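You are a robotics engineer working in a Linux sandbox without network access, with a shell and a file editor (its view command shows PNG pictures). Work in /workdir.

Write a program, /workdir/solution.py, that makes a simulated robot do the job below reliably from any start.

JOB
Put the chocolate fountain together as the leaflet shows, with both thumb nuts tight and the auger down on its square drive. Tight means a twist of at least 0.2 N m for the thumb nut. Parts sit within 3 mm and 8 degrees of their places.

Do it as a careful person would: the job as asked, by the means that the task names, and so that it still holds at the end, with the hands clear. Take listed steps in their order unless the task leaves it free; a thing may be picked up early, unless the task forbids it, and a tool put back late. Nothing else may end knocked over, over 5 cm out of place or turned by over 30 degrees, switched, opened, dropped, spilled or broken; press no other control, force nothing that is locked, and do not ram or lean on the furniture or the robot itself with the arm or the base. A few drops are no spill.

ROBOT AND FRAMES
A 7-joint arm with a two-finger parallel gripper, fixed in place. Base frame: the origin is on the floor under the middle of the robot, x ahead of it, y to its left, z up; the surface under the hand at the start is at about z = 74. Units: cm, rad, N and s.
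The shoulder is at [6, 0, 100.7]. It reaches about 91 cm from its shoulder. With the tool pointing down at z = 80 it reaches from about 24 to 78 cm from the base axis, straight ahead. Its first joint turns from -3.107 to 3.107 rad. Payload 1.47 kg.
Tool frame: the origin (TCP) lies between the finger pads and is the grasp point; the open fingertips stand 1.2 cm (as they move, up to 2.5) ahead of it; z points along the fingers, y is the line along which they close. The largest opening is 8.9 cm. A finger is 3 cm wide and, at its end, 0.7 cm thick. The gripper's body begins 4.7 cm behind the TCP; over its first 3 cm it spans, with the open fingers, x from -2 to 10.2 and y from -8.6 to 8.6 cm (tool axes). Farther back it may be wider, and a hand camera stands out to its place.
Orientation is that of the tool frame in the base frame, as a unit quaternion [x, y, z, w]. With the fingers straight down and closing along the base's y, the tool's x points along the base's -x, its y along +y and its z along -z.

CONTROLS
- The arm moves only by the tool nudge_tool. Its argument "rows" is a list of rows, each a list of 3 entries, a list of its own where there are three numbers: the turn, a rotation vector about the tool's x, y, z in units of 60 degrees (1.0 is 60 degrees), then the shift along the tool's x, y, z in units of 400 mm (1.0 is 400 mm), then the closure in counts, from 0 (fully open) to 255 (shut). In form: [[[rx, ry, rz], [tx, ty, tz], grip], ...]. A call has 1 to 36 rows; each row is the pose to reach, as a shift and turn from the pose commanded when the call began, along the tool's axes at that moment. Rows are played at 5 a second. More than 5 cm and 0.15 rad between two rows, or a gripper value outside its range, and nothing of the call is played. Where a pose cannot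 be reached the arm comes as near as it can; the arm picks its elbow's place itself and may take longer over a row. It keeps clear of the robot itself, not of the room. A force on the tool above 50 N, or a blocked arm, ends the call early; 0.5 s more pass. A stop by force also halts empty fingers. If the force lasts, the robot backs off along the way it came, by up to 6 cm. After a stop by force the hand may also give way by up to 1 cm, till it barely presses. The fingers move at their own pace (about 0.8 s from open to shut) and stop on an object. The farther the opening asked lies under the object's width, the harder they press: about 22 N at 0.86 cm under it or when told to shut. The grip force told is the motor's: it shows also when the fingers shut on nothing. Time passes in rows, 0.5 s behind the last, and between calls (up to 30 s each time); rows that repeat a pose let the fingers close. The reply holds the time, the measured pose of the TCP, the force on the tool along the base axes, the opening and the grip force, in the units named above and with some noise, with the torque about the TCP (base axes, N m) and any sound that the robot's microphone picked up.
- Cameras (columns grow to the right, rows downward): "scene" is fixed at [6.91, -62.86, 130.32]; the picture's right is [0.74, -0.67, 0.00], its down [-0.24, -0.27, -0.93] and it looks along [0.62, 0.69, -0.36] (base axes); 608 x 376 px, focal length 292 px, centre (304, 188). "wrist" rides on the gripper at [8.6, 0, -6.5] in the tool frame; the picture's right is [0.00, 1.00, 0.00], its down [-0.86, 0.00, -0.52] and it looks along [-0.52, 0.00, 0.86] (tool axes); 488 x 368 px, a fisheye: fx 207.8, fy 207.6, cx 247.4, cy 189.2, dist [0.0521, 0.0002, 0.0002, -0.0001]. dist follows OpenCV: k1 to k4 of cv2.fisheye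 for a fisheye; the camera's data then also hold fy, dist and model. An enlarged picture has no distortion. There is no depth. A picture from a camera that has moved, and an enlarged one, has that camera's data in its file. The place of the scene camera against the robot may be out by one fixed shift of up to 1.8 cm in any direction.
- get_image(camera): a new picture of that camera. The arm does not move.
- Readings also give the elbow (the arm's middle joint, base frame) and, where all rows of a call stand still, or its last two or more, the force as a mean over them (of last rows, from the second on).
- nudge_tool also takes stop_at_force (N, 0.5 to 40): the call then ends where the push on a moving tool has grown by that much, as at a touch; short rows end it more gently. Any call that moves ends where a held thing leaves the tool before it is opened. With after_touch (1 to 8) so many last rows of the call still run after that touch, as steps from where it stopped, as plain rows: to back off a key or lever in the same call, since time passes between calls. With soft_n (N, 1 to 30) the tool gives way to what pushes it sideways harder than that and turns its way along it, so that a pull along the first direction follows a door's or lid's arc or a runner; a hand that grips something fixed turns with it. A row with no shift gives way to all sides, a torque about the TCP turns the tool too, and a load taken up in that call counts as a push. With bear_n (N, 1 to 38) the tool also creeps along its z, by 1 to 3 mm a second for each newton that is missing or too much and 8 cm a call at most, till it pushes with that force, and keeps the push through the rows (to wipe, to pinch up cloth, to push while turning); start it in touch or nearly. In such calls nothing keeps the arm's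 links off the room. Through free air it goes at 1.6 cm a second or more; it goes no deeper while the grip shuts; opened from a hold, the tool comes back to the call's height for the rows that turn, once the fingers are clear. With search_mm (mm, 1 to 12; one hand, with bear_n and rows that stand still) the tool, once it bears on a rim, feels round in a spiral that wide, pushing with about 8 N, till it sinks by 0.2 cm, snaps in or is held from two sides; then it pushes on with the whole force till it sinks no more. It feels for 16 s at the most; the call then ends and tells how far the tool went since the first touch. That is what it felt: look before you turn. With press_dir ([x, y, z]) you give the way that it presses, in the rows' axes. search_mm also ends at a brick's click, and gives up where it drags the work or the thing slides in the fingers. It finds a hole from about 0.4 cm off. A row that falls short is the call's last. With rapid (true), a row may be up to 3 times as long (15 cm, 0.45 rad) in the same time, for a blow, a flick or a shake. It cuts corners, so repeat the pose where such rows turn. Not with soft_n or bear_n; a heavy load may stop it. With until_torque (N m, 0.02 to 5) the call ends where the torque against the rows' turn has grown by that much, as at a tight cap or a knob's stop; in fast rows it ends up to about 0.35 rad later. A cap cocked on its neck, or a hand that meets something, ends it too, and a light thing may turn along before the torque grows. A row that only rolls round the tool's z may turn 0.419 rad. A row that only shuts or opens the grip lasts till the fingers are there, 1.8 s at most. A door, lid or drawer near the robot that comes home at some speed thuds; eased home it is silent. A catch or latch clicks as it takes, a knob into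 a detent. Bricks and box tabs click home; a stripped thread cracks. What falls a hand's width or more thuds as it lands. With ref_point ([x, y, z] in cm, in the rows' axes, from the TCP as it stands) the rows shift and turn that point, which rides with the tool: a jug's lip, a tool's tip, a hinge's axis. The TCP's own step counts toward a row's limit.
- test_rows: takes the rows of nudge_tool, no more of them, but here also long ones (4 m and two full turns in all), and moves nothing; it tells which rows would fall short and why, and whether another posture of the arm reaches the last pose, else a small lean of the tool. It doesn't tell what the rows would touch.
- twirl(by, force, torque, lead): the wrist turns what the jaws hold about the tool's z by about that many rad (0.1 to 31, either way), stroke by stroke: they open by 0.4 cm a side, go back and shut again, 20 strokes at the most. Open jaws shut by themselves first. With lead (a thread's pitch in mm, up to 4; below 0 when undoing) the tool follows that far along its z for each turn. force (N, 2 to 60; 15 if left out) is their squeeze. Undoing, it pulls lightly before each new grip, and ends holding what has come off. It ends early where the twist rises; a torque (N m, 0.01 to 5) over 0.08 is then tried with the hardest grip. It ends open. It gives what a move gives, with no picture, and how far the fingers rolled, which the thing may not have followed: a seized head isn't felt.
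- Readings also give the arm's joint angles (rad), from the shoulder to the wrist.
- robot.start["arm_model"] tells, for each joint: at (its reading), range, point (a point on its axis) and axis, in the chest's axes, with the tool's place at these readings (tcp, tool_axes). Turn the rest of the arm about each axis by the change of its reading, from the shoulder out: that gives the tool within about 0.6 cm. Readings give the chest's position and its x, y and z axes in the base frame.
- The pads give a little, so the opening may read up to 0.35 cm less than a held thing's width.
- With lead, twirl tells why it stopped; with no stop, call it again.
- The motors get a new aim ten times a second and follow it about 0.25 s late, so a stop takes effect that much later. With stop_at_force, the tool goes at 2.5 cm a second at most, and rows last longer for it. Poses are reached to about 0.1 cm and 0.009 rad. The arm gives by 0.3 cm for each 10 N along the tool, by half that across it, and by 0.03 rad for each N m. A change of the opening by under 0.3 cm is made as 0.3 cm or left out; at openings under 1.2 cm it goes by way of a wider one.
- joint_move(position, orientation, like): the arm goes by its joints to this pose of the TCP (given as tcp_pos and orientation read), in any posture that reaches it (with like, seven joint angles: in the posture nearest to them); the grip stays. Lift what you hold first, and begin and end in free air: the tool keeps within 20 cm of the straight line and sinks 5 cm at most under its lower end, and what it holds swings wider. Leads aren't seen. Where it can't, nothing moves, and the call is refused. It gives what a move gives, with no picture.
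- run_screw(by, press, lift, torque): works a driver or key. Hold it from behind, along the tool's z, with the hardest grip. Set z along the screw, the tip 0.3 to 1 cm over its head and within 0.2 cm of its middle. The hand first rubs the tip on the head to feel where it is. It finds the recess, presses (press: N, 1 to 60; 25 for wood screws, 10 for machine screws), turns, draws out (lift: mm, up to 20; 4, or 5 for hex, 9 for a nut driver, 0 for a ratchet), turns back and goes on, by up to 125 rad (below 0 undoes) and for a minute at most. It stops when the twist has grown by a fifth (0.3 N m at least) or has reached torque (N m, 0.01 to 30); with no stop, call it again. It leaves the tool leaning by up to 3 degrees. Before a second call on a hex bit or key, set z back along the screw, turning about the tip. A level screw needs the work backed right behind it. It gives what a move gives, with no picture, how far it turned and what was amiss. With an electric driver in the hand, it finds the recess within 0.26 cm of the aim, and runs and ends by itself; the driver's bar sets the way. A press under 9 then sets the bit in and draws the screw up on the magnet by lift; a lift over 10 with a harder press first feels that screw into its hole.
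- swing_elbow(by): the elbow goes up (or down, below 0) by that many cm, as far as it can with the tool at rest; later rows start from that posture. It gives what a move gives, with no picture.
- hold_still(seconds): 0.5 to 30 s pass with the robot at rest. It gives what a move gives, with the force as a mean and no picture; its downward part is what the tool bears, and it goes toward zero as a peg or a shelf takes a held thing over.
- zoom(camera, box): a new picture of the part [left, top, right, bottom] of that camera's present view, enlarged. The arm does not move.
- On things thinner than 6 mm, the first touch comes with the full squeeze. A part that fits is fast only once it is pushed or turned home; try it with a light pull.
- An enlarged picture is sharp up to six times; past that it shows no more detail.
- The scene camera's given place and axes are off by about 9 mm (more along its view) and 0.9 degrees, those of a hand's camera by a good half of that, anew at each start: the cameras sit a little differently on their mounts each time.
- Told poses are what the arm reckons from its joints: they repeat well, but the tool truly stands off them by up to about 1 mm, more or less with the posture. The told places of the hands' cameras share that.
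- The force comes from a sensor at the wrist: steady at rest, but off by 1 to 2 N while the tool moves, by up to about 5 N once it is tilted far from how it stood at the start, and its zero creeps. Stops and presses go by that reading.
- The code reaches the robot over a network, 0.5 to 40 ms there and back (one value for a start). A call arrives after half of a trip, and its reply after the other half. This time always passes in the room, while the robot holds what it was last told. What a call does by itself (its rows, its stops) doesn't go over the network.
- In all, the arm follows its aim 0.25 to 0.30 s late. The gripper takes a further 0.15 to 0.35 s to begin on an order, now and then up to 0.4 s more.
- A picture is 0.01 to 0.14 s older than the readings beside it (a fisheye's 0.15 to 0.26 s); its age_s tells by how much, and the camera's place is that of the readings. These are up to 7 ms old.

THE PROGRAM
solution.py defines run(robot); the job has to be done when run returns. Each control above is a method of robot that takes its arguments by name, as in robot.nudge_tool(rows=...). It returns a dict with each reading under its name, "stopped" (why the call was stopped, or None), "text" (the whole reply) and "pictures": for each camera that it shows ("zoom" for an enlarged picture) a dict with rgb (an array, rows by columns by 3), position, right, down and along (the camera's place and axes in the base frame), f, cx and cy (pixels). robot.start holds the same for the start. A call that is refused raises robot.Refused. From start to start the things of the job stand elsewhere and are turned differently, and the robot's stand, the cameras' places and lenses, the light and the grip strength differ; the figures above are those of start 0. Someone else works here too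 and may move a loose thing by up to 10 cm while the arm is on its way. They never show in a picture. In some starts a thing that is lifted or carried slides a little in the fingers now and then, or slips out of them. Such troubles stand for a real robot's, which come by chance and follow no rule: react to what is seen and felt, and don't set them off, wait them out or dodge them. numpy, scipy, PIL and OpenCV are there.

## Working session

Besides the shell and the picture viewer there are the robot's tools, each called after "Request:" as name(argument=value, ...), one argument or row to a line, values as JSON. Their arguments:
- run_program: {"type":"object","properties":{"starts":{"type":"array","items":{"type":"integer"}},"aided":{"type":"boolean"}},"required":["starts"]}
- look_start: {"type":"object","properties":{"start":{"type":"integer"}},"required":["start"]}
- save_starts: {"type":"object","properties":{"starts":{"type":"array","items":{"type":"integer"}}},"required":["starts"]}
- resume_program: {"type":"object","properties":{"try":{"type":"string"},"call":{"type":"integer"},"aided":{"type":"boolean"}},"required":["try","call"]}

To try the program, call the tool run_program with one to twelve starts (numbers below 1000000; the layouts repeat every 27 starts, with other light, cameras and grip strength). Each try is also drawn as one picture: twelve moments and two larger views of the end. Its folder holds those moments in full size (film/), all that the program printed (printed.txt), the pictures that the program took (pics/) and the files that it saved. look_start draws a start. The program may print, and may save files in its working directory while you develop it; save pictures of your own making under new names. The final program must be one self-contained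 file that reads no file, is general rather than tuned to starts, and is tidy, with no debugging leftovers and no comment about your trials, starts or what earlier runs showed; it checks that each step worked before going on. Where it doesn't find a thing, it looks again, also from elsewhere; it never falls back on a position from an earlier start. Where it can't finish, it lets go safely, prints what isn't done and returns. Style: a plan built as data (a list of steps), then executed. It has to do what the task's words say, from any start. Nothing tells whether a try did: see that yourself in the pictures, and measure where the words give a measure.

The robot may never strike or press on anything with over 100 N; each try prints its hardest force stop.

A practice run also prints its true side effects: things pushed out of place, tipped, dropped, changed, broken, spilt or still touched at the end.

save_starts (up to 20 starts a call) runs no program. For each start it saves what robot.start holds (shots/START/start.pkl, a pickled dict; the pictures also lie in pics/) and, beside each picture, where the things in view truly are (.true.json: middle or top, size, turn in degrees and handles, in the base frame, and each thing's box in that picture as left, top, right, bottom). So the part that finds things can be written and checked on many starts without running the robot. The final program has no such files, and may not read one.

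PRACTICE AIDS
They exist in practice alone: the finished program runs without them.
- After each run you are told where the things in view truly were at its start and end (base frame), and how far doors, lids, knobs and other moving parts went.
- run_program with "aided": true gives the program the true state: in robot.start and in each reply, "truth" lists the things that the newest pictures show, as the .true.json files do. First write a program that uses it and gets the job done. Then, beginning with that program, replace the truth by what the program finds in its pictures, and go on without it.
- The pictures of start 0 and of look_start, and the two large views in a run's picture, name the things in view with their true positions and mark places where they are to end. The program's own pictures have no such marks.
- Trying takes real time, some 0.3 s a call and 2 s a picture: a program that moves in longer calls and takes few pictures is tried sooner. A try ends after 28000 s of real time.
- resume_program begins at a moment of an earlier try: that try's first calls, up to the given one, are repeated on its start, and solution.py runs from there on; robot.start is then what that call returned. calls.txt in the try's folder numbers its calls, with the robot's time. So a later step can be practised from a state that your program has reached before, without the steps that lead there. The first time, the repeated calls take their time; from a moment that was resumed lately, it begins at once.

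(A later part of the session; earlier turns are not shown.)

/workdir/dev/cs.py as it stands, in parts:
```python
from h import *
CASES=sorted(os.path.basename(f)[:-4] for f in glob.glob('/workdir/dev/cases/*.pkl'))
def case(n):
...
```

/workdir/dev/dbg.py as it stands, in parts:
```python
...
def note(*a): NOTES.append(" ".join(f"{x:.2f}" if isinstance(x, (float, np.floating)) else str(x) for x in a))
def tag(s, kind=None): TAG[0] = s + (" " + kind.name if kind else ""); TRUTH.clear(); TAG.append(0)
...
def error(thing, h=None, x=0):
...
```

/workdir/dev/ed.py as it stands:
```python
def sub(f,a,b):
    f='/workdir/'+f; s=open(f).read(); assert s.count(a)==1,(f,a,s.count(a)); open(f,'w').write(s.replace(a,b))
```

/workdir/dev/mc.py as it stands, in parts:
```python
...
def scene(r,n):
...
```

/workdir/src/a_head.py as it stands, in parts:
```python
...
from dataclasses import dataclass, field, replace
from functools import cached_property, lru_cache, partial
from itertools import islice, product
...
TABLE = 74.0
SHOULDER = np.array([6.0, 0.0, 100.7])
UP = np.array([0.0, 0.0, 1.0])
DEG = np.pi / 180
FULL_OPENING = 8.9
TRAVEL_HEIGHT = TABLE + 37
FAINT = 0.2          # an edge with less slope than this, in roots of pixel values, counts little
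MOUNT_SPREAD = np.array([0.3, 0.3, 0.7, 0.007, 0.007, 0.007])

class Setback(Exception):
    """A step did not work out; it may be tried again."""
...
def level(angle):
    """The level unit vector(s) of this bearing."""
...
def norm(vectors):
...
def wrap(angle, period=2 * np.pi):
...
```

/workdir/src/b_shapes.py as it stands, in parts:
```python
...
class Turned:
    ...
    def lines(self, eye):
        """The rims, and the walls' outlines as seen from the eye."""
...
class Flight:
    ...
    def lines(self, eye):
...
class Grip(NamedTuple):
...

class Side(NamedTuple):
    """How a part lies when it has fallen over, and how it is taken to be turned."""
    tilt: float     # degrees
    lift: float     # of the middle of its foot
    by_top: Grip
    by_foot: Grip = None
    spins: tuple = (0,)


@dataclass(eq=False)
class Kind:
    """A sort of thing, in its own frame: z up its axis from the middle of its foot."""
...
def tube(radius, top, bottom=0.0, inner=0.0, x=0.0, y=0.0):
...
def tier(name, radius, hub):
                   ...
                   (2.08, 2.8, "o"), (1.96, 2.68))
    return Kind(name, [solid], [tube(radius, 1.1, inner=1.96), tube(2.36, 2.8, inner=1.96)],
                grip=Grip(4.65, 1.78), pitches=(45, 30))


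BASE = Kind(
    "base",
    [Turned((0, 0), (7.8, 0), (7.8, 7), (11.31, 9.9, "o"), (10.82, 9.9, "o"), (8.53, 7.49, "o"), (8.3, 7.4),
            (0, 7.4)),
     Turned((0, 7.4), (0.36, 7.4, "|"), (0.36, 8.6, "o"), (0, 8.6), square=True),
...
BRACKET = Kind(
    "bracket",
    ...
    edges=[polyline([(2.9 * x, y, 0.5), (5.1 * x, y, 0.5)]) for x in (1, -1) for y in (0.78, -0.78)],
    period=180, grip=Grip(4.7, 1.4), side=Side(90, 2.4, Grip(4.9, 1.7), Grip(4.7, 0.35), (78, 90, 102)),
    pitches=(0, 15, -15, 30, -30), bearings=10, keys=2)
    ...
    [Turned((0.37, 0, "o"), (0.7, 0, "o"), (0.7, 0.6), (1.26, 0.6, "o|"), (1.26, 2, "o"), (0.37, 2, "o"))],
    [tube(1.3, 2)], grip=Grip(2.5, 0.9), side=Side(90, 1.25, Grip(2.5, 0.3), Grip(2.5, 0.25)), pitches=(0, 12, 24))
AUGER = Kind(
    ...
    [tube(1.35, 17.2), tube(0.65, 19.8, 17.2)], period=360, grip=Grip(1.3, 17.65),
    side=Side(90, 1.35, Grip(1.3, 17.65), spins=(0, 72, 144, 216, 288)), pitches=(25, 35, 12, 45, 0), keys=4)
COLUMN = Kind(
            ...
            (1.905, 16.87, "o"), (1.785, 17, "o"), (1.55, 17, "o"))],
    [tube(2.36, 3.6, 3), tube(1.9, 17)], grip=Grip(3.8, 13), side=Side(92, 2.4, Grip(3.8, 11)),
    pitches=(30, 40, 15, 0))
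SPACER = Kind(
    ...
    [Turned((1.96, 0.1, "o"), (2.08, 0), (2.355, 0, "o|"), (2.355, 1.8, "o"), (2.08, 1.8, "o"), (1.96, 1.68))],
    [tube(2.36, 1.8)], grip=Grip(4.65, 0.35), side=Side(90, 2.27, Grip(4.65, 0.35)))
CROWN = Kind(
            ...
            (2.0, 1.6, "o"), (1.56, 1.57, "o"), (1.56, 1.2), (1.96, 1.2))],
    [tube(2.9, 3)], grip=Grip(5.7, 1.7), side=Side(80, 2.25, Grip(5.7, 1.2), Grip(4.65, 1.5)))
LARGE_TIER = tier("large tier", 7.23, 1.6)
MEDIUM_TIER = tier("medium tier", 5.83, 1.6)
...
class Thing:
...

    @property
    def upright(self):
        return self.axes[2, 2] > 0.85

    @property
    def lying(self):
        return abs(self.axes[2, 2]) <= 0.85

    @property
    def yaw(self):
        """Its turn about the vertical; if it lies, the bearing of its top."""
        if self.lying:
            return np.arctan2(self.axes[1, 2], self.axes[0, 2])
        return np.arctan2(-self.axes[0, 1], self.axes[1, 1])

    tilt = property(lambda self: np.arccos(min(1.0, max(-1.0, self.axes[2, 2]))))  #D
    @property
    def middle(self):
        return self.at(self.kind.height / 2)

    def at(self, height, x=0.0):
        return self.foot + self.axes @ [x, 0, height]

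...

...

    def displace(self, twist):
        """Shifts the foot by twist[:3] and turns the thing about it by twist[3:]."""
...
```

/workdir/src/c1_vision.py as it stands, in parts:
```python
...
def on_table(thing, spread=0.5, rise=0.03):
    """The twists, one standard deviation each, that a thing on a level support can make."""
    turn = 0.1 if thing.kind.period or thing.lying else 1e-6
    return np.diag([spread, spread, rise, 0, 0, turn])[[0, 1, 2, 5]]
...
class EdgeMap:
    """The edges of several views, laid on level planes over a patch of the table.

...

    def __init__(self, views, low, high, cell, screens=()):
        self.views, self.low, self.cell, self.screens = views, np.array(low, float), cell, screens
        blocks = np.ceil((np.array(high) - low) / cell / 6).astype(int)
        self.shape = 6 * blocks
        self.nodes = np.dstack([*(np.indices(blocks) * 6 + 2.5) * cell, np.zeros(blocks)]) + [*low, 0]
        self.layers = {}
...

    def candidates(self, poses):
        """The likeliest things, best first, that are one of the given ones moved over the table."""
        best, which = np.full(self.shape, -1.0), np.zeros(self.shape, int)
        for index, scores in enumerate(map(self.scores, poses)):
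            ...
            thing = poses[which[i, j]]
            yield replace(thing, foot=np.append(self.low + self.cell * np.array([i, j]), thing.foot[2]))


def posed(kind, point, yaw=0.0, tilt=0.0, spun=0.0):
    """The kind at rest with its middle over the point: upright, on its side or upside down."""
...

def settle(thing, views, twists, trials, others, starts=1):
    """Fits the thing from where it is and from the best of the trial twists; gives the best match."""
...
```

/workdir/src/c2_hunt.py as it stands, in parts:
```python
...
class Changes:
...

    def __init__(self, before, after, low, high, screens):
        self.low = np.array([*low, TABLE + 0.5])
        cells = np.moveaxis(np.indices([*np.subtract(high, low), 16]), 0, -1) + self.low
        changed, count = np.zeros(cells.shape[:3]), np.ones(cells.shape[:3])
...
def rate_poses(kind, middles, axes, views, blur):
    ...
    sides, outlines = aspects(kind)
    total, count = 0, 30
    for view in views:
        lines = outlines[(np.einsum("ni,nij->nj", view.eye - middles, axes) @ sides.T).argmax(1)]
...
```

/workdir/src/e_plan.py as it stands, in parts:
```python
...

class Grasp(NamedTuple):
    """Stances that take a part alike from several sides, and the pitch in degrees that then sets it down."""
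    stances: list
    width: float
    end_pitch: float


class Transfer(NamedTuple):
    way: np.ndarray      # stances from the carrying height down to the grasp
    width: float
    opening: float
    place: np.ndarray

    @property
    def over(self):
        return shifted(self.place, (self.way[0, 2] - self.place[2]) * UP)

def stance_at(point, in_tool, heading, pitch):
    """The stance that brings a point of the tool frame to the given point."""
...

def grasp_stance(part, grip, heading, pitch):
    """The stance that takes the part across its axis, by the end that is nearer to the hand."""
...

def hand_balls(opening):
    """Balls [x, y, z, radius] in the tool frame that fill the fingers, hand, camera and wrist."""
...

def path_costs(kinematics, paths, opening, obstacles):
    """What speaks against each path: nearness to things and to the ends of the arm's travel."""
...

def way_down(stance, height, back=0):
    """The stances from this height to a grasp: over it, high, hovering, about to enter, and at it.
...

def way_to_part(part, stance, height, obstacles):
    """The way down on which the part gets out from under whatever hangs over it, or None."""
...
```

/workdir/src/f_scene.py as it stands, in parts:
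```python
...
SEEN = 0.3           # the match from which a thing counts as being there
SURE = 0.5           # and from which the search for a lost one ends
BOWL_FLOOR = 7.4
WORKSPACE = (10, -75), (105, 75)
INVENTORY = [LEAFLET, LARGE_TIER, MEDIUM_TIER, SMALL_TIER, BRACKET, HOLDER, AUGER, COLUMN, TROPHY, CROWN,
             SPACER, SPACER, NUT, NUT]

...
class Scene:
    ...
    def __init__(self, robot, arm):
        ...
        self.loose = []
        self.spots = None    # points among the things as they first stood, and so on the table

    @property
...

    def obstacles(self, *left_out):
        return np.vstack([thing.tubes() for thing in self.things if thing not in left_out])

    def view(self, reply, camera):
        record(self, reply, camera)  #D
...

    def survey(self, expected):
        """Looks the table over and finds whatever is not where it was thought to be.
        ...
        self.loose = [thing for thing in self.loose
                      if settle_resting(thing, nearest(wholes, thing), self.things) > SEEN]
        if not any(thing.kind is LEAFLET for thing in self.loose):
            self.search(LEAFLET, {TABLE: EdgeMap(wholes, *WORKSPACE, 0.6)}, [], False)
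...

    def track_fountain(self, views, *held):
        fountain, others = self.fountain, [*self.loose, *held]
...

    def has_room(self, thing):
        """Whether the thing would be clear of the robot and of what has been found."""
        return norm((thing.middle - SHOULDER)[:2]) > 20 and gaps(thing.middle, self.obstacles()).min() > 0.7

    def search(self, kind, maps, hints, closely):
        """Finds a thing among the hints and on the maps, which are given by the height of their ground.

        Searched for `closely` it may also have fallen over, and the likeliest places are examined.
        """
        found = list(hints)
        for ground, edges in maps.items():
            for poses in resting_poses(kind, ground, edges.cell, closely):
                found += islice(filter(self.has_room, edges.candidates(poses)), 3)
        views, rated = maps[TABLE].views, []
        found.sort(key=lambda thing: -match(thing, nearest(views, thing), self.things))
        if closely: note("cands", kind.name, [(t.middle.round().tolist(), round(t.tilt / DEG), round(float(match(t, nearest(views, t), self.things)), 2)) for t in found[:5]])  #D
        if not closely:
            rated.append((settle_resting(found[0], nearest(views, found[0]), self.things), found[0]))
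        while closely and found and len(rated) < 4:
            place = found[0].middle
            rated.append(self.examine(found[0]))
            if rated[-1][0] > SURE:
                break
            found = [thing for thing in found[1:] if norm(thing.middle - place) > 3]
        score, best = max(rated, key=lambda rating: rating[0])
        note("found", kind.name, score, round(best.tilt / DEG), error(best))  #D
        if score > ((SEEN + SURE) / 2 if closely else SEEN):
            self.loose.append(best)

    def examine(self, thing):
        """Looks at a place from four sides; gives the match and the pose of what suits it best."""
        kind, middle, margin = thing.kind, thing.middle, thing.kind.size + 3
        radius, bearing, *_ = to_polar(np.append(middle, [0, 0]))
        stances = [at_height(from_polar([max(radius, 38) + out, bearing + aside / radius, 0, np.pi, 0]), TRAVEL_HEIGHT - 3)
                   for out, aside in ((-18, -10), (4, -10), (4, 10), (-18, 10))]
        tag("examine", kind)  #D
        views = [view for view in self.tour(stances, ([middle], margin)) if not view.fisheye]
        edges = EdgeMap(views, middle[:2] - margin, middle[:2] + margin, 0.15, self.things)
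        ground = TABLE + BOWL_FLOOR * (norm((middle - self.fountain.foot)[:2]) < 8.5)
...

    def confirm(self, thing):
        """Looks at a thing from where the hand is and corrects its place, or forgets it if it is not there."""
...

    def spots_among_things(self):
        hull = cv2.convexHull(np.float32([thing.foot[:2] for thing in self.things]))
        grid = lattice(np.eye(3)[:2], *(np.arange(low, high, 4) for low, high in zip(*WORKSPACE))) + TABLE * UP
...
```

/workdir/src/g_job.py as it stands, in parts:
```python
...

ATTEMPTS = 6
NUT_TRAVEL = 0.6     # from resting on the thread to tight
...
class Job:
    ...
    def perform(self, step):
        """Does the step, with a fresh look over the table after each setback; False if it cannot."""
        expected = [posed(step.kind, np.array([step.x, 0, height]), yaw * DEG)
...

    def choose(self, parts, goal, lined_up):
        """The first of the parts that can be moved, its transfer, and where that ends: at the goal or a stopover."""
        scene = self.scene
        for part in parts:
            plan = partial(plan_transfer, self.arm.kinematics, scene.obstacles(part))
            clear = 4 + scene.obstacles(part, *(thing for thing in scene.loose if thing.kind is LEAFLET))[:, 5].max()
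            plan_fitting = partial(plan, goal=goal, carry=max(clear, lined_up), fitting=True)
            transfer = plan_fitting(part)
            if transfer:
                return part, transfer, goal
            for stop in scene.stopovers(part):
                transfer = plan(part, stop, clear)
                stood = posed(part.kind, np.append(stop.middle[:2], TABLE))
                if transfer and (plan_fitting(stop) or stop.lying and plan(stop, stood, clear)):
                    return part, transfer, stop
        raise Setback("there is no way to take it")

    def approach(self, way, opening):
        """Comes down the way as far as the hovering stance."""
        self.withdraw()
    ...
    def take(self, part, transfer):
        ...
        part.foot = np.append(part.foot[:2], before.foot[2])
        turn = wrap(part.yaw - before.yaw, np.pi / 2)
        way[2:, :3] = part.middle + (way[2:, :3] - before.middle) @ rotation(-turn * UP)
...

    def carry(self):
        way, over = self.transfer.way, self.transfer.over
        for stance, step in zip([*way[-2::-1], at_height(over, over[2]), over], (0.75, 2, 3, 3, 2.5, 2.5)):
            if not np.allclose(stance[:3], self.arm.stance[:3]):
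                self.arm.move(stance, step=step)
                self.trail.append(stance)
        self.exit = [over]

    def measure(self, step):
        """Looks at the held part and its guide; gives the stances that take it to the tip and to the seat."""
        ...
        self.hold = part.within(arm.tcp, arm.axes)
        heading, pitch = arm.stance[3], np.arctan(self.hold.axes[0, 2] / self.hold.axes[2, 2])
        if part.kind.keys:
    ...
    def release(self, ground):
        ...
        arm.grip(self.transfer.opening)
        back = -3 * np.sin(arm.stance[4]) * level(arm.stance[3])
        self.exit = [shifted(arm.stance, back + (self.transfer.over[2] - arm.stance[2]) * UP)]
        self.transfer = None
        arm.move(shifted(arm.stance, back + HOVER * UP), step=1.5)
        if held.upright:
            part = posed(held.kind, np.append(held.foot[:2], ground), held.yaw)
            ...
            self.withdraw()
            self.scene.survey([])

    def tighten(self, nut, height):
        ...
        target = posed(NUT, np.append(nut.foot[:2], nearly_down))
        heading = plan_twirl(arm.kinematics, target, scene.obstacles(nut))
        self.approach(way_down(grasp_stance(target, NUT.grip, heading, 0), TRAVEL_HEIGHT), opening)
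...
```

```bash
cd /workdir/dev; cp -r ../src /tmp/src_bak; cat > /tmp/e.py <<'EOF'
import sys; sys.path.insert(0,'/workdir/dev')
from ed import sub
B,V,H,D,E,F,G=['src/'+x+'.py' for x in 'b_shapes c1_vision c2_hunt d_arm e_plan f_scene g_job'.split()]
def cut(f,a,b,new):
    t=open('/workdir/'+f).read(); i=t.index(a); j=t.index(b,i) if b else len(t); open('/workdir/'+f,'w').write(t[:i]+new+t[j:])
cut(B,'    @property\n    def upright','    @property\n    def middle','''    @property
    def tilt(self):
        return np.arccos(np.clip(self.axes[2, 2], -1, 1))

    @property
    def upright(self):
        return self.tilt < 8 * DEG

    @property
    def aslant(self):
        return 8 * DEG <= self.tilt <= 172 * DEG

    @property
    def yaw(self):
        return np.arctan2(-self.axes[0, 1], self.axes[1, 1])

    @property
    def bearing(self):
        """Which way its top leans, or else its yaw."""
        return np.arctan2(self.axes[1, 2], self.axes[0, 2]) if self.aslant else self.yaw

''')
cut(B,'class Side(','@dataclass','''class Side(NamedTuple):
    """How a part is laid on its side, and how it is taken when it has fallen over."""
    tilt: float         # degrees
    lift: float         # of the middle of its foot
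    by_top: Grip
    by_foot: Grip = None
    spans: tuple = ()   # grips round its middle: the width, and the degrees from its bearing to the heading


''')
sub(B,'grip=Grip(4.65, 1.78), pitches=(45, 30))','grip=grip, side=Side(65, radius * np.sin(65 * DEG), grip, grip), pitches=(45, 30))')
sub(B,'''    return Kind(name, [solid]''','''    grip = Grip(4.65, 1.78)
    return Kind(name, [solid]''')
sub(B,'Grip(4.7, 0.35), (78, 90, 102))','Grip(4.7, 0.35))')
sub(B,'''    [tube(1.3, 2)], grip=Grip(2.5, 0.9), side=Side(90, 1.25, Grip(2.5, 0.3), Grip(2.5, 0.25)), pitches=(0, 12, 24))''','''    [tube(1.3, 2)], grip=Grip(2.5, 0.9), pitches=(0, 12, 24),
    side=Side(90, 1.25, Grip(2.5, 0.3), Grip(2.5, 0.25), spans=((2.5, 0), (2, 90))))''')
sub(B,'spins=(0, 72, 144, 216, 288)','spans=((2.7, 0),)')
sub(B,'''grip=Grip(3.8, 13), side=Side(92, 2.4, Grip(3.8, 11)),
    pitches=(30, 40, 15, 0))''','''grip=Grip(3.8, 13), pitches=(30, 40, 15, 0),
    side=Side(92, 2.4, Grip(3.8, 11), spans=((3.8, 0),)))''')
sub(B,'side=Side(90, 2.27, Grip(4.65, 0.35)))','side=Side(90, 2.27, Grip(4.65, 0.35), spans=((4.65, 0), (1.8, 90))))')
sub(B,'grip=Grip(5.7, 1.7), side=Side(80, 2.25, Grip(5.7, 1.2), Grip(4.65, 1.5)))','grip=Grip(5.7, 1.7),\n    side=Side(80, 2.25, Grip(5.7, 1.2), Grip(4.65, 1.5), spans=((5.7, 0), (3, 90))))')
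sub(B,'''    def displace(''','''    def inverted(self):
        """The thing turned end for end about its middle."""
        return Thing(self.kind, self.at(self.kind.height), self.axes * [1, -1, -1])

    def displace(''')
sub(V,'thing.lying','thing.aslant')
cut(V,'def posed(','def settle(','''def posed(kind, point, yaw=0.0, lying=False):
    """The kind, upright or on its side, with its middle over the point."""
    axes = Rotation.from_euler("ZY", [yaw, kind.side.tilt * DEG if lying else 0]).as_matrix()
    lift = kind.side.lift if lying else 0
    return Thing(kind, point + lift * UP - axes[:, 2] * [1, 1, 0] * kind.height / 2, axes)


''')
sub(V,'''    def candidates(self, poses):
        """The likeliest things, best first, that are one of the given ones moved over the table."""
''','''    def candidates(self, kind):
        """The likeliest things of this kind, best first, that stand upright on the table."""
        yaws = np.arange(0, (kind is not BASE) * kind.period * DEG + 1e-3, 1.5 * self.cell / kind.radius)
        poses = [posed(kind, TABLE * UP, yaw) for yaw in yaws]
''')
sub(V,'''    def __init__(self, views, low, high, cell, screens=()):
        self.views, self.low, self.cell, self.screens = views, np.array(low, float), cell, screens
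        blocks = np.ceil((np.array(high) - low) / cell / 6).astype(int)
''','''    def __init__(self, views, cell, screens=()):
        self.views, self.cell, self.screens = views, cell, screens
        blocks = np.ceil(WORK_SIZE / cell / 6).astype(int)
''')
sub(V,'np.zeros(blocks)]) + [*low, 0]','np.zeros(blocks)]) + [*WORK_CORNER, 0]')
sub(V,'self.low + self.cell','WORK_CORNER + self.cell')
sub(V,'over a patch of the table','over the table')
sub('src/a_head.py','TRAVEL_HEIGHT = TABLE + 37\n','TRAVEL_HEIGHT = TABLE + 37\nWORK_CORNER, WORK_SIZE = np.array([10, -75]), np.array([95, 150])    # the area that is searched\n')
sub(H,'''    def __init__(self, before, after, low, high, screens):
        self.low = np.array([*low, TABLE + 0.5])
        cells = np.moveaxis(np.indices([*np.subtract(high, low), 16]), 0, -1) + self.low''','''    def __init__(self, before, after, screens):
        self.low = np.append(WORK_CORNER, TABLE + 0.5)
        cells = np.moveaxis(np.indices([*WORK_SIZE, 30]), 0, -1) + self.low''')

# ---- planner
cut(E,'class Grasp(','def stance_at','''class Grasp(NamedTuple):
    """Stances that take a part alike from several sides."""
    stances: list
    width: float


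class Transfer(NamedTuple):
    way: np.ndarray      # stances from free air down to the grasp
    width: float
    opening: float
    crossing: list       # stances from just above the grasp to above the place
    place: np.ndarray


''')
cut(E,'def grasp_stance(','def hand_balls','''def slant(hold):
    """The pitch at which the hand holds upright a part that is given in the tool frame."""
    return np.arctan2(-hold.axes[0, 2], -hold.axes[2, 2])


def grasp_stance(part, grip, heading, pitch):
    """The stance that takes the part across its axis, by the end that is nearer to the hand."""
    x, _, z = part.axes[:, 2] @ tool_axes(np.array([0, 0, 0, heading, pitch]))
    point, angle = part.at(grip.depth if z < 0 else part.kind.height - grip.depth), np.arctan(x / z)
    beside = 1.5 - 1.34 * abs(angle)    # of the pads' foremost corner from the axis
    if np.sin(part.tilt) > 0.9:
        beside = max(beside, 3 * np.cos(angle) + 0.35 - min(part.kind.side.lift, point[2] - TABLE))
    in_tool = [np.copysign(1, angle) * (1.5 - beside * np.cos(angle)), 0,
               fingertip(grip.width) + beside * abs(np.sin(angle))]
    return stance_at(point, in_tool, heading, pitch)


def grasps(part, to_stand):
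    """The ways to take the part, the best first, by which it can be set down upright, or else on its side."""
    kind, side = part.kind, part.kind.side
    if not to_stand:
        grip, slants = side.by_foot, (118, 135, -135) if side.by_foot else ()
    elif part.tilt > 45 * DEG:
        grip, slants = side.by_top, (-75, 70, -62, -45, 45, 30, -30)
    else:
        grip, slants = kind.grip, dict.fromkeys([*kind.pitches, *range(45, -46, -15)])
    turns = [[0], [180]] if part.aslant else [np.arange(0, 360, 360 / kind.bearings)]
    if kind is BRACKET and part.tilt > 172 * DEG:
        turns = [[45, 135, 225, 315]]
    for angle, group in product(slants, turns):
        headings = part.bearing + np.multiply(group, DEG)
        pitch = wrap(angle * DEG - part.tilt * np.cos(group[0] * DEG) if part.aslant else
                     angle * DEG - np.pi * (not part.upright))
        if abs(pitch) < 66 * DEG:
            yield Grasp([grasp_stance(part, grip, heading, pitch) for heading in headings], grip.width)
    alongs = (0, 3.5, -3.5, 6.5, -6.5) if kind is AUGER else (0, 3, -3) if kind is COLUMN else (0,)
    for pitch, (width, turn), along, about in product((0, 25, -25, 45, -45), side.spans, alongs, (0, 180)):
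        if not to_stand and abs(np.cos(part.tilt)) < (0.3 if turn else 0.75):
            heading, point = part.bearing + (turn + about) * DEG, part.at(kind.height / 2 + along)
            yield Grasp([stance_at(point, (fingertip(width) - 0.6) * UP, heading, pitch * DEG)], width)


''')
cut(E,'def path_costs(','def way_down','')
cut(E,'def way_to_part(',None,'''def way_out(stance, height, upright):
    """The stances by which the hand leaves a part that it has set down."""
    back = -(3 if upright else 10) * np.sin(stance[4]) * level(stance[3])
    return [shifted(stance, back + HOVER * UP), shifted(stance, back + (height - stance[2]) * UP)]


class Planner:
    """Finds ways for one part among the other things."""

    def __init__(self, kinematics, others, spots):
        self.kinematics, self.spots = kinematics, spots
        self.obstacles = np.vstack([thing.tubes() for thing in others])
        self.clear = 4 + max(thing.tubes()[:, 5].max() for thing in others if thing.kind is not LEAFLET)

    def room(self, points):
        """How far each point is, seen from above, from the nearest thing."""
        return gaps(points * [1, 1, 0], shadows(self.obstacles)).min(-1)

    def costs(self, paths, opening):
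        """What speaks against each path: nearness to things and to the ends of the arm's travel."""
        balls, obstacles = hand_balls(opening), np.vstack([self.obstacles, ARM_FOOT])
        joints, reached = self.kinematics.solve(np.vstack(paths))
        tcp, tool, points, axes = self.kinematics.forward(joints)
        hand = tcp[:, None] + balls[:, :3] @ tool.swapaxes(1, 2)
        forearm = points[:, 5, None] - axes[:, 4, None] * np.arange(0, 35, 5)[:, None]
        spare = np.minimum(joints - self.kinematics.low, self.kinematics.high - joints).min(1)
        reached &= (hand[..., 2] - balls[:, 3]).min(1) > TABLE - 0.2
        costs = np.full(len(paths), np.inf)
        for i, rows in enumerate(np.split(np.arange(len(joints)), np.cumsum([len(path) for path in paths])[:-1])):
            far, swing = max(map(stretch, paths[i])), min(abs(wrap(to_polar(stance)[3])) for stance in paths[i])
            if far > 64 or swing < 0.25 or not reached[rows].all():
                continue
            room = np.minimum((gaps(hand[rows], obstacles) - balls[:, 3:]).min((0, 1)),
                              (gaps(forearm[rows], obstacles).min((0, 1)) - 7.5) / 2)
            if room.min() > 0.1:
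                costs[i] = (np.sum(4 / (room + 0.5) ** 2) + max(0, far - 62)
                            + 4 * max(0, 0.5 - spare[rows].min()) + 5 * max(0, 0.7 - swing))
        return costs

    def picks(self, part, grasp, height, opening):
        """The cost and the way down for each stance by which the part gets out from under what hangs over it."""
        roofs, tubes = shadows(self.obstacles[self.obstacles[:, 4] > part.middle[2] + 2]), part.tubes()
        ways = []
        for stance in grasp.stances:
            trials = (way_down(stance, height, back) for back in (0, 3, 6, 9))
            ways += islice((way for way in trials
                            if (gaps(tubes[:, [0, 1, 4]] + way[3, :3] - stance[:3], roofs) > tubes[:, 3:4]).all()), 1)
        costs = self.costs([route(way, 4) for way in ways], opening) if ways else []
        return [(cost, way) for cost, way in zip(costs, ways) if np.isfinite(cost)]

    def transfer(self, part, goal, lined_up=None):
        """The best transfer of the part to the goal, or None.

        A part that is to be fitted is brought with its foot at the height `lined_up` at least.
        """
        kind, headings = part.kind, np.arange(0, 360, 10) * DEG
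        keys = kind.keys if lined_up else int(goal.aslant)
        rise = lined_up - goal.foot[2] if lined_up else 0
        for finger_room in FINGER_ROOMS:
            options = []
            for rank, grasp in enumerate(grasps(part, goal.upright)):
                hold = part.within(grasp.stances[0][:3], tool_axes(grasp.stances[0]))
                pitch = slant(hold) - np.copysign(goal.tilt, slant(hold))
                if abs(hold.axes[1, 2]) > 0.5:    # taken by its faces
                    pitch = grasp.stances[0][4]
                elif part.upright:
                    pitch = grasp.stances[0][4]
                if lined_up and round(pitch / DEG) not in kind.pitches:
                    continue
                places = [stance_at(goal.middle, hold.middle, heading, pitch) for heading in headings]
                height, opening = places[0][2] + max(rise, self.clear - goal.foot[2]), grasp.width + finger_room
                picks = self.picks(part, grasp, height, opening)
                paths = [route([place, *way_out(place, height, goal.upright),
                                shifted(place, (height - place[2]) * UP), place], 9) for place in places]
                place_costs = self.costs(paths, opening) if picks else None
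                for pick_cost, way in picks:
                    arrived = part.within(way[-1, :3], tool_axes(way[-1])).carried(goal.foot, tool_axes(places[0]))
                    askew = wrap(arrived.bearing + headings - goal.bearing, 2 * np.pi / (keys or 360))
                    options += [(pick_cost + cost + min(1.5 * rank, 6 + 0.1 * rank)
                                 + 0.3 * abs(to_polar(way[-1])[3] - to_polar(place)[3]),
                                 Transfer(way, grasp.width, opening, [], place))
                                for cost, place, angle in zip(place_costs, places, askew)
                                if np.isfinite(cost) and abs(angle) < 5.01 * DEG]
            for _, transfer in sorted(options, key=lambda option: option[0])[:40]:
                crossing = self.crossing(part, transfer, rise)
                if crossing:
                    note("PLAN", kind.name, "fit" if lined_up else "stand" if goal.upright else "lay", round(_, 1), finger_room, (to_polar(transfer.way[-1]) / [1, DEG, 1, DEG, DEG]).round(), (to_polar(transfer.place) / [1, DEG, 1, DEG, DEG]).round(), norm(transfer.way[3, :2] - transfer.way[4, :2]).round(), [(round(norm((b - a)[:2])), round(b[2] - transfer.way[4, 2])) for a, b in zip(crossing, crossing[1:])])  #D
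                    return transfer._replace(crossing=crossing)
        return None

    def crossing(self, part, transfer, rise):
        """Stances that carry the part low to a free spot near its place, raise it there and bring it on; or None."""
        way, over = transfer.way, shifted(transfer.place, max(rise, 5) * UP)
        hold, start = part.within(way[-1, :3], tool_axes(way[-1])), way[-2]
        balls = np.vstack([hand_balls(transfer.opening), [(*point, 1.5) for point in hold.lines(-30 * UP)[0][::7]]])

        def leg(first, last, lowest):
            path = np.vstack([first, route([first, last], 2)])
            offsets = balls[:, :3] @ tool_axes(path).swapaxes(1, 2)
            above = gaps((path[:, None, :3] + offsets) * [1, 1, 0], shadows(self.obstacles)) < balls[:, 3:] + 1
            grounds = np.where(above, self.obstacles[:, 5], TABLE).max(2)
            z = max(lowest, (grounds + balls[:, 3] + 2.5 - offsets[..., 2]).max())
            return [shifted(stance, (z - stance[2]) * UP) for stance in (first, last)]

        def exposure(stances):
            return sum(norm((b - a)[:2]) * (b[2] - way[-1, 2] + part.foot[2] - TABLE)
                       for a, b in zip(stances, stances[1:]))

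        spots = self.spots[self.room(self.spots) > part.kind.radius + 2.6]
        spots = spots[np.argsort(norm((spots - over[:3])[:, :2]) + 0.3 * norm((spots - start[:3])[:, :2]))[:10]]
        vias = [start, *(stance_at(spot, hold.middle, *over[3:]) for spot in spots)]
        options = sorted((leg(start, via, start[2]) + leg(via, over, over[2]) for via in vias), key=exposure)
        high = shifted(over, (way[0, 2] - over[2]) * UP)
        options.append([*way[-3::-1], at_height(high, high[2]), high])
        costs = self.costs([route([start, *stances], 5, 0.25) for stances in options], transfer.opening)
        return next((stances for stances, cost in zip(options, costs) if cost < costs.min() + 3), None)

    def twirl_heading(self, nut):
        """The heading from which the upright hand has the most room to screw the nut down."""
        headings = to_polar(np.append(nut.foot, [0, 0]))[1] + np.arange(140, 311, 10) * DEG
        stances = [grasp_stance(nut, NUT.grip, heading, 0) for heading in headings]
        costs = self.costs([route([*way_down(stance, TRAVEL_HEIGHT), stance - [0, 0, 0, STROKE + 0.2, 0]], 6)
                            for stance in stances], NUT.grip.width + FINGER_ROOMS[0])
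        if np.isinf(costs.min()):
            raise Setback("there is no room to turn the thumb nut")
        return headings[costs.argmin()]

    def stopovers(self, part):
        """Poses, with room round them and within easy reach, in which the part may be set down for a while."""
        for lying, yaws in ((False, [0]), (True, [] if part.upright else range(0, 360, 45))):
            rated = []
            for spot, yaw in product(self.spots, yaws):
                stop = posed(part.kind, spot, yaw * DEG, lying)
                room = self.room(np.linspace(stop.foot, stop.at(part.kind.height), 9)).min() - part.kind.radius
                if room > 1:
                    rated.append((0.2 * abs(norm((spot - SHOULDER)[:2]) - 47) - min(room, 9), stop))
            yield from (stop for _, stop in sorted(rated, key=lambda rating: rating[0])[:6 + 3 * len(yaws)])

    def next_move(self, part, goal, lined_up):
        """A transfer that brings the part nearer to being fitted and where it ends, or None."""
        transfer = (part.upright or part.kind is not BRACKET) and self.transfer(part, goal, lined_up)
        if transfer:
            return transfer, goal
        for stop in self.stopovers(part):
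            transfer = self.transfer(part, stop)
            stood = posed(part.kind, np.append(stop.middle[:2], TABLE))
            if transfer and (self.transfer(stop, goal, lined_up) if stop.upright else self.transfer(stop, stood)):
                return transfer, stop
        return None


''')
sub(E,'''                pitch = slant(hold) - np.copysign(goal.tilt, slant(hold))
                if abs(hold.axes[1, 2]) > 0.5:    # taken by its faces
                    pitch = grasp.stances[0][4]
                elif part.upright:
                    pitch = grasp.stances[0][4]
''','''                unturned = part.upright or abs(hold.axes[1, 2]) > 0.5
                pitch = grasp.stances[0][4] if unturned else slant(hold) - np.copysign(goal.tilt, slant(hold))
''')
sub('src/a_head.py',', lru_cache, partial',', lru_cache')

# ---- scene
sub(F,'BOWL_FLOOR = 7.4\nWORKSPACE = (10, -75), (105, 75)\n','')
sub(F,'''        self.spots = None    # points among the things as they first stood, and so on the table
''','''        self.first_views = None
        self.spots = None    # points among the things as they first stood, and so on the table
''')
cut(F,'    def obstacles(','    def view(','''    def gaps(self, points):
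        """How far each point is from the nearest of the things."""
        return np.min([gaps(points, thing.tubes()).min(-1) for thing in self.things], 0)

    def planner(self, part):
        return Planner(self.arm.kinematics, [thing for thing in self.things if thing is not part], self.spots)

''')
cut(F,'    def survey(','    def track_fountain','''    def survey(self, expected=()):
        """Looks the table over and finds whatever is not where it was thought to be.

        `expected` are things, in the fountain's frame, that may have got there.
        """
        fountain = self.fountain
        self.arm.grip(FULL_OPENING)
        tag("survey")  #D
        views = self.find_fountain()
        wholes = [view for view in views if view.fisheye]
        if not self.first_views:
            self.take_stock(views, wholes)
        self.loose = [thing for thing in self.loose
                      if settle_resting(thing, nearest(wholes, thing), self.things) > SEEN]
        missing = Counter(INVENTORY) - Counter(thing.kind for thing in self.loose + fountain.fitted)
        if missing:
            edges, changes = EdgeMap(wholes, 0.2, self.screens), Changes(self.first_views, wholes, self.screens)
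        for kind in missing.elements():
            found = [thing.carried(fountain.foot, fountain.axes) for thing in expected if thing.kind is kind]
            found += self.standing(kind, edges)
            places = changes.places[self.gaps(changes.places) > 0.3]
            if kind.side and len(places):
                found += filter(self.has_room, hunt(kind, places, changes, wholes))
            self.search(sorted(found, key=lambda thing: -match(thing, nearest(wholes, thing), self.things)))
        note("SURVEY", self.mount * [1, 1, 1, 100, 100, 100], len(self.loose), "base", error(fountain))  #D

    def take_stock(self, views, wholes):
        """Finds the things that stand upright, and from them how the camera sits on its mount."""
        self.loose = [next(EdgeMap(wholes, 0.6).candidates(LEAFLET))]
        settle_resting(self.loose[0], wholes, self.things)
        edges = EdgeMap(wholes, 0.2, self.screens)
        for kind in INVENTORY:
            best = max(self.standing(kind, edges), key=lambda thing: match(thing, nearest(wholes, thing), self.things))
            if settle_resting(best, nearest(wholes, best), self.things) > SEEN:
                self.loose.append(best)
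            note("stock", kind.name, match(best, nearest(wholes, best), self.things), error(best))  #D
        marks = [self.fountain] + [thing for thing in self.loose if not thing.kind.period and thing.kind.height < 4]
        fit({thing: on_table(thing) for thing in marks}, views, np.geomspace(0.6, 0.2, 10), [self.fountain], self.mount)
        hull = cv2.convexHull(np.float32([thing.foot[:2] for thing in self.things]))
        grid = np.argwhere(np.ones([*WORK_SIZE // 3, 1])) * 3 + [*WORK_CORNER, TABLE]
        self.spots = grid[[cv2.pointPolygonTest(hull, (x, y), True) > 1 for x, y, _ in grid]]
        self.first_views = wholes

    def find_fountain(self):
        """Takes the survey's pictures and finds the fountain in them."""
        fountain = self.fountain
        views = self.tour(FIRST_ROUND)
        fountain.foot = next(EdgeMap(views, 0.7).candidates(BASE)).foot
        fit({fountain: on_table(fountain, 2)[:3]}, views, np.geomspace(3, 0.4, 24),
            mount=None if self.first_views else self.mount)
        views += self.tour(SECOND_ROUND, ([fountain.at(8)], 8))
        enlarged = [view for view in views if not view.fisheye]
        spin(fountain, enlarged)
        self.track_fountain(enlarged)
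        return views

''')
sub(F,'''    def gaps(self''','''    @property
    def screens(self):
        return [thing for thing in self.things if thing.kind in (BASE, LEAFLET)]

    def gaps(self''')
sub(F,'''INVENTORY = [LEAFLET, LARGE_TIER, MEDIUM_TIER, SMALL_TIER, BRACKET, HOLDER, AUGER, COLUMN, TROPHY, CROWN,
             SPACER, SPACER, NUT, NUT]''','''INVENTORY = [LARGE_TIER, MEDIUM_TIER, SMALL_TIER, BRACKET, HOLDER, AUGER, COLUMN, TROPHY, CROWN,
             SPACER, SPACER, NUT, NUT]''')
sub(F,'''                      if settle_resting(thing, nearest(wholes, thing), self.things) > SEEN]
        missing''','''                      if settle_resting(thing, nearest(wholes, thing), self.things) > SEEN or thing.kind is LEAFLET]
        missing''')
cut(F,'    def has_room(','    def confirm(','''    def has_room(self, thing):
        """Whether the thing would be clear of the robot and of what has been found."""
        points = thing.lines(SHOULDER)[0][::5]
        return norm((thing.middle - SHOULDER)[:2]) > 20 and np.mean(self.gaps(points) < 0.15) < 0.35

    def standing(self, kind, edges):
        """The likeliest places where a thing of this kind stands on the table, or the auger in its holder."""
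        holders = [thing for thing in self.loose if thing.kind is HOLDER and kind is AUGER]
        return [*(posed(AUGER, holder.at(0.6), holder.yaw + turn * DEG) for holder in holders
                  for turn in range(0, 360, 90)), *islice(filter(self.has_room, edges.candidates(kind)), 3)]

    def search(self, candidates):
        """Examines the first few places of the candidates and notes the thing if it is at one of them."""
        rated = []
        while candidates and len(rated) < 4 and all(score < SURE for score, _ in rated):
            place = candidates[0].middle
            rated.append(self.examine(candidates[0]))
            candidates = [thing for thing in candidates[1:] if norm(thing.middle - place) > 3]
        score, best = max(rated, key=lambda rating: rating[0])
        note("found", best.kind.name, score, round(best.tilt / DEG), error(best))  #D
        if score > FOUND:
            self.loose.append(best)

    def examine(self, thing):
        """Looks at a place from four sides; gives the match and the pose of what suits it best."""
        radius, bearing, *_ = to_polar(np.append(thing.middle, [0, 0]))
        stances = from_polar([(max(radius, 38) + out, bearing + aside / radius, 0, np.pi, 0)
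                              for out, aside in ((-18, -10), (4, -10), (4, 10), (-18, 10))])
        tag("examine", thing.kind)  #D
        views = self.tour([at_height(stance, TRAVEL_HEIGHT - 3) for stance in stances],
                          ([thing.middle], thing.kind.size + 3))
        views = [view for view in views if not view.fisheye]
        rated = [(settle_fallen(trial, views, self.things), trial)
                 for trial in [thing, *filter(self.has_room, reorient(thing, views))]]
        note("examined", thing.middle, [(round(t.tilt / DEG), round(float(s), 2)) for s, t in sorted(rated, key=lambda r: -r[0])[:5]])  #D
        return max(rated, key=lambda rating: rating[0])

''')
sub(F,'SURE = 0.5           # and from which the search for a lost one ends\n','FOUND, SURE = 0.42, 0.58    # from which a lost one counts as found, and from which the search for it ends\n')
cut(F,'\n    def spots_among_things',None,'\n\n')
sub(H,'    total, count = 0, 30\n','    total, count = np.zeros(len(middles)), 30\n')

# ---- job
cut(G,'    def choose(','    def approach(','''    def choose(self, parts, goal, lined_up):
        """One of the parts, or else a part in their way, with its transfer and where that ends."""
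        for part in parts:
            planner = self.scene.planner(part)
            poses = [replace(part), part.inverted()] if part.kind is SPACER else [part]
            for pose in sorted(poses, key=lambda pose: pose.tilt):
                move = planner.next_move(pose, goal, lined_up)
                if move:
                    part.foot, part.axes = pose.foot, pose.axes
                    return part, *move
        for other in sorted(self.scene.loose, key=lambda thing: gaps(parts[0].middle, thing.tubes()).min())[1:4]:
            planner = self.scene.planner(other)
            for stop in planner.stopovers(other) if other.kind.grip else ():
                transfer = norm(stop.foot - parts[0].foot) > 18 and planner.transfer(other, stop)
                if transfer:
                    return other, transfer, stop
        raise Setback("there is no way to take it")

''')
sub(G,'wrap(part.yaw - before.yaw, np.pi / 2)','wrap(part.bearing - before.bearing, np.pi / 2)')
cut(G,'    def carry(','    def measure(','''    def carry(self):
        for stance in (self.transfer.way[-2], *self.transfer.crossing):
            if norm(stance - self.arm.stance) > 0.1:
                self.arm.move(stance, step=0.75 if len(self.trail) == 1 else 2.5)
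                self.trail.append(stance)
        self.exit = []

''')
sub(G,'np.arctan(self.hold.axes[0, 2] / self.hold.axes[2, 2])','slant(self.hold)')
sub(G,'''        back = -3 * np.sin(arm.stance[4]) * level(arm.stance[3])
        self.exit = [shifted(arm.stance, back + (self.transfer.over[2] - arm.stance[2]) * UP)]
        self.transfer = None
        arm.move(shifted(arm.stance, back + HOVER * UP), step=1.5)
''','''        self.exit = way_out(arm.stance, self.transfer.way[0, 2], held.upright)
        self.transfer = None
        arm.move(self.exit[0], step=1.5)
''')
sub(G,'self.scene.survey([])','self.scene.survey()')
sub(G,'plan_twirl(arm.kinematics, target, scene.obstacles(nut))','scene.planner(nut).twirl_heading(target)')
sub(G,'ATTEMPTS = 6','ATTEMPTS = 8')
EOF
python /tmp/e.py; sed -n '/def withdraw/,/self.exit = \[\]/p' ../src/g_job.py | head -3; cat >> ed.py <<'EOF'
B,V,H,D,E,F,G=['src/'+x+'.py' for x in 'b_shapes c1_vision c2_hunt d_arm e_plan f_scene g_job'.split()]
A='src/a_head.py'
def cut(f,a,b,new):
    t=open('/workdir/'+f).read(); i=t.index(a); j=t.index(b,i) if b else len(t); open('/workdir/'+f,'w').write(t[:i]+new+t[j:])
EOF
```

```text
    def withdraw(self):
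        """Puts a held part back where it came from and takes the hand up into free air."""
        arm = self.arm
```

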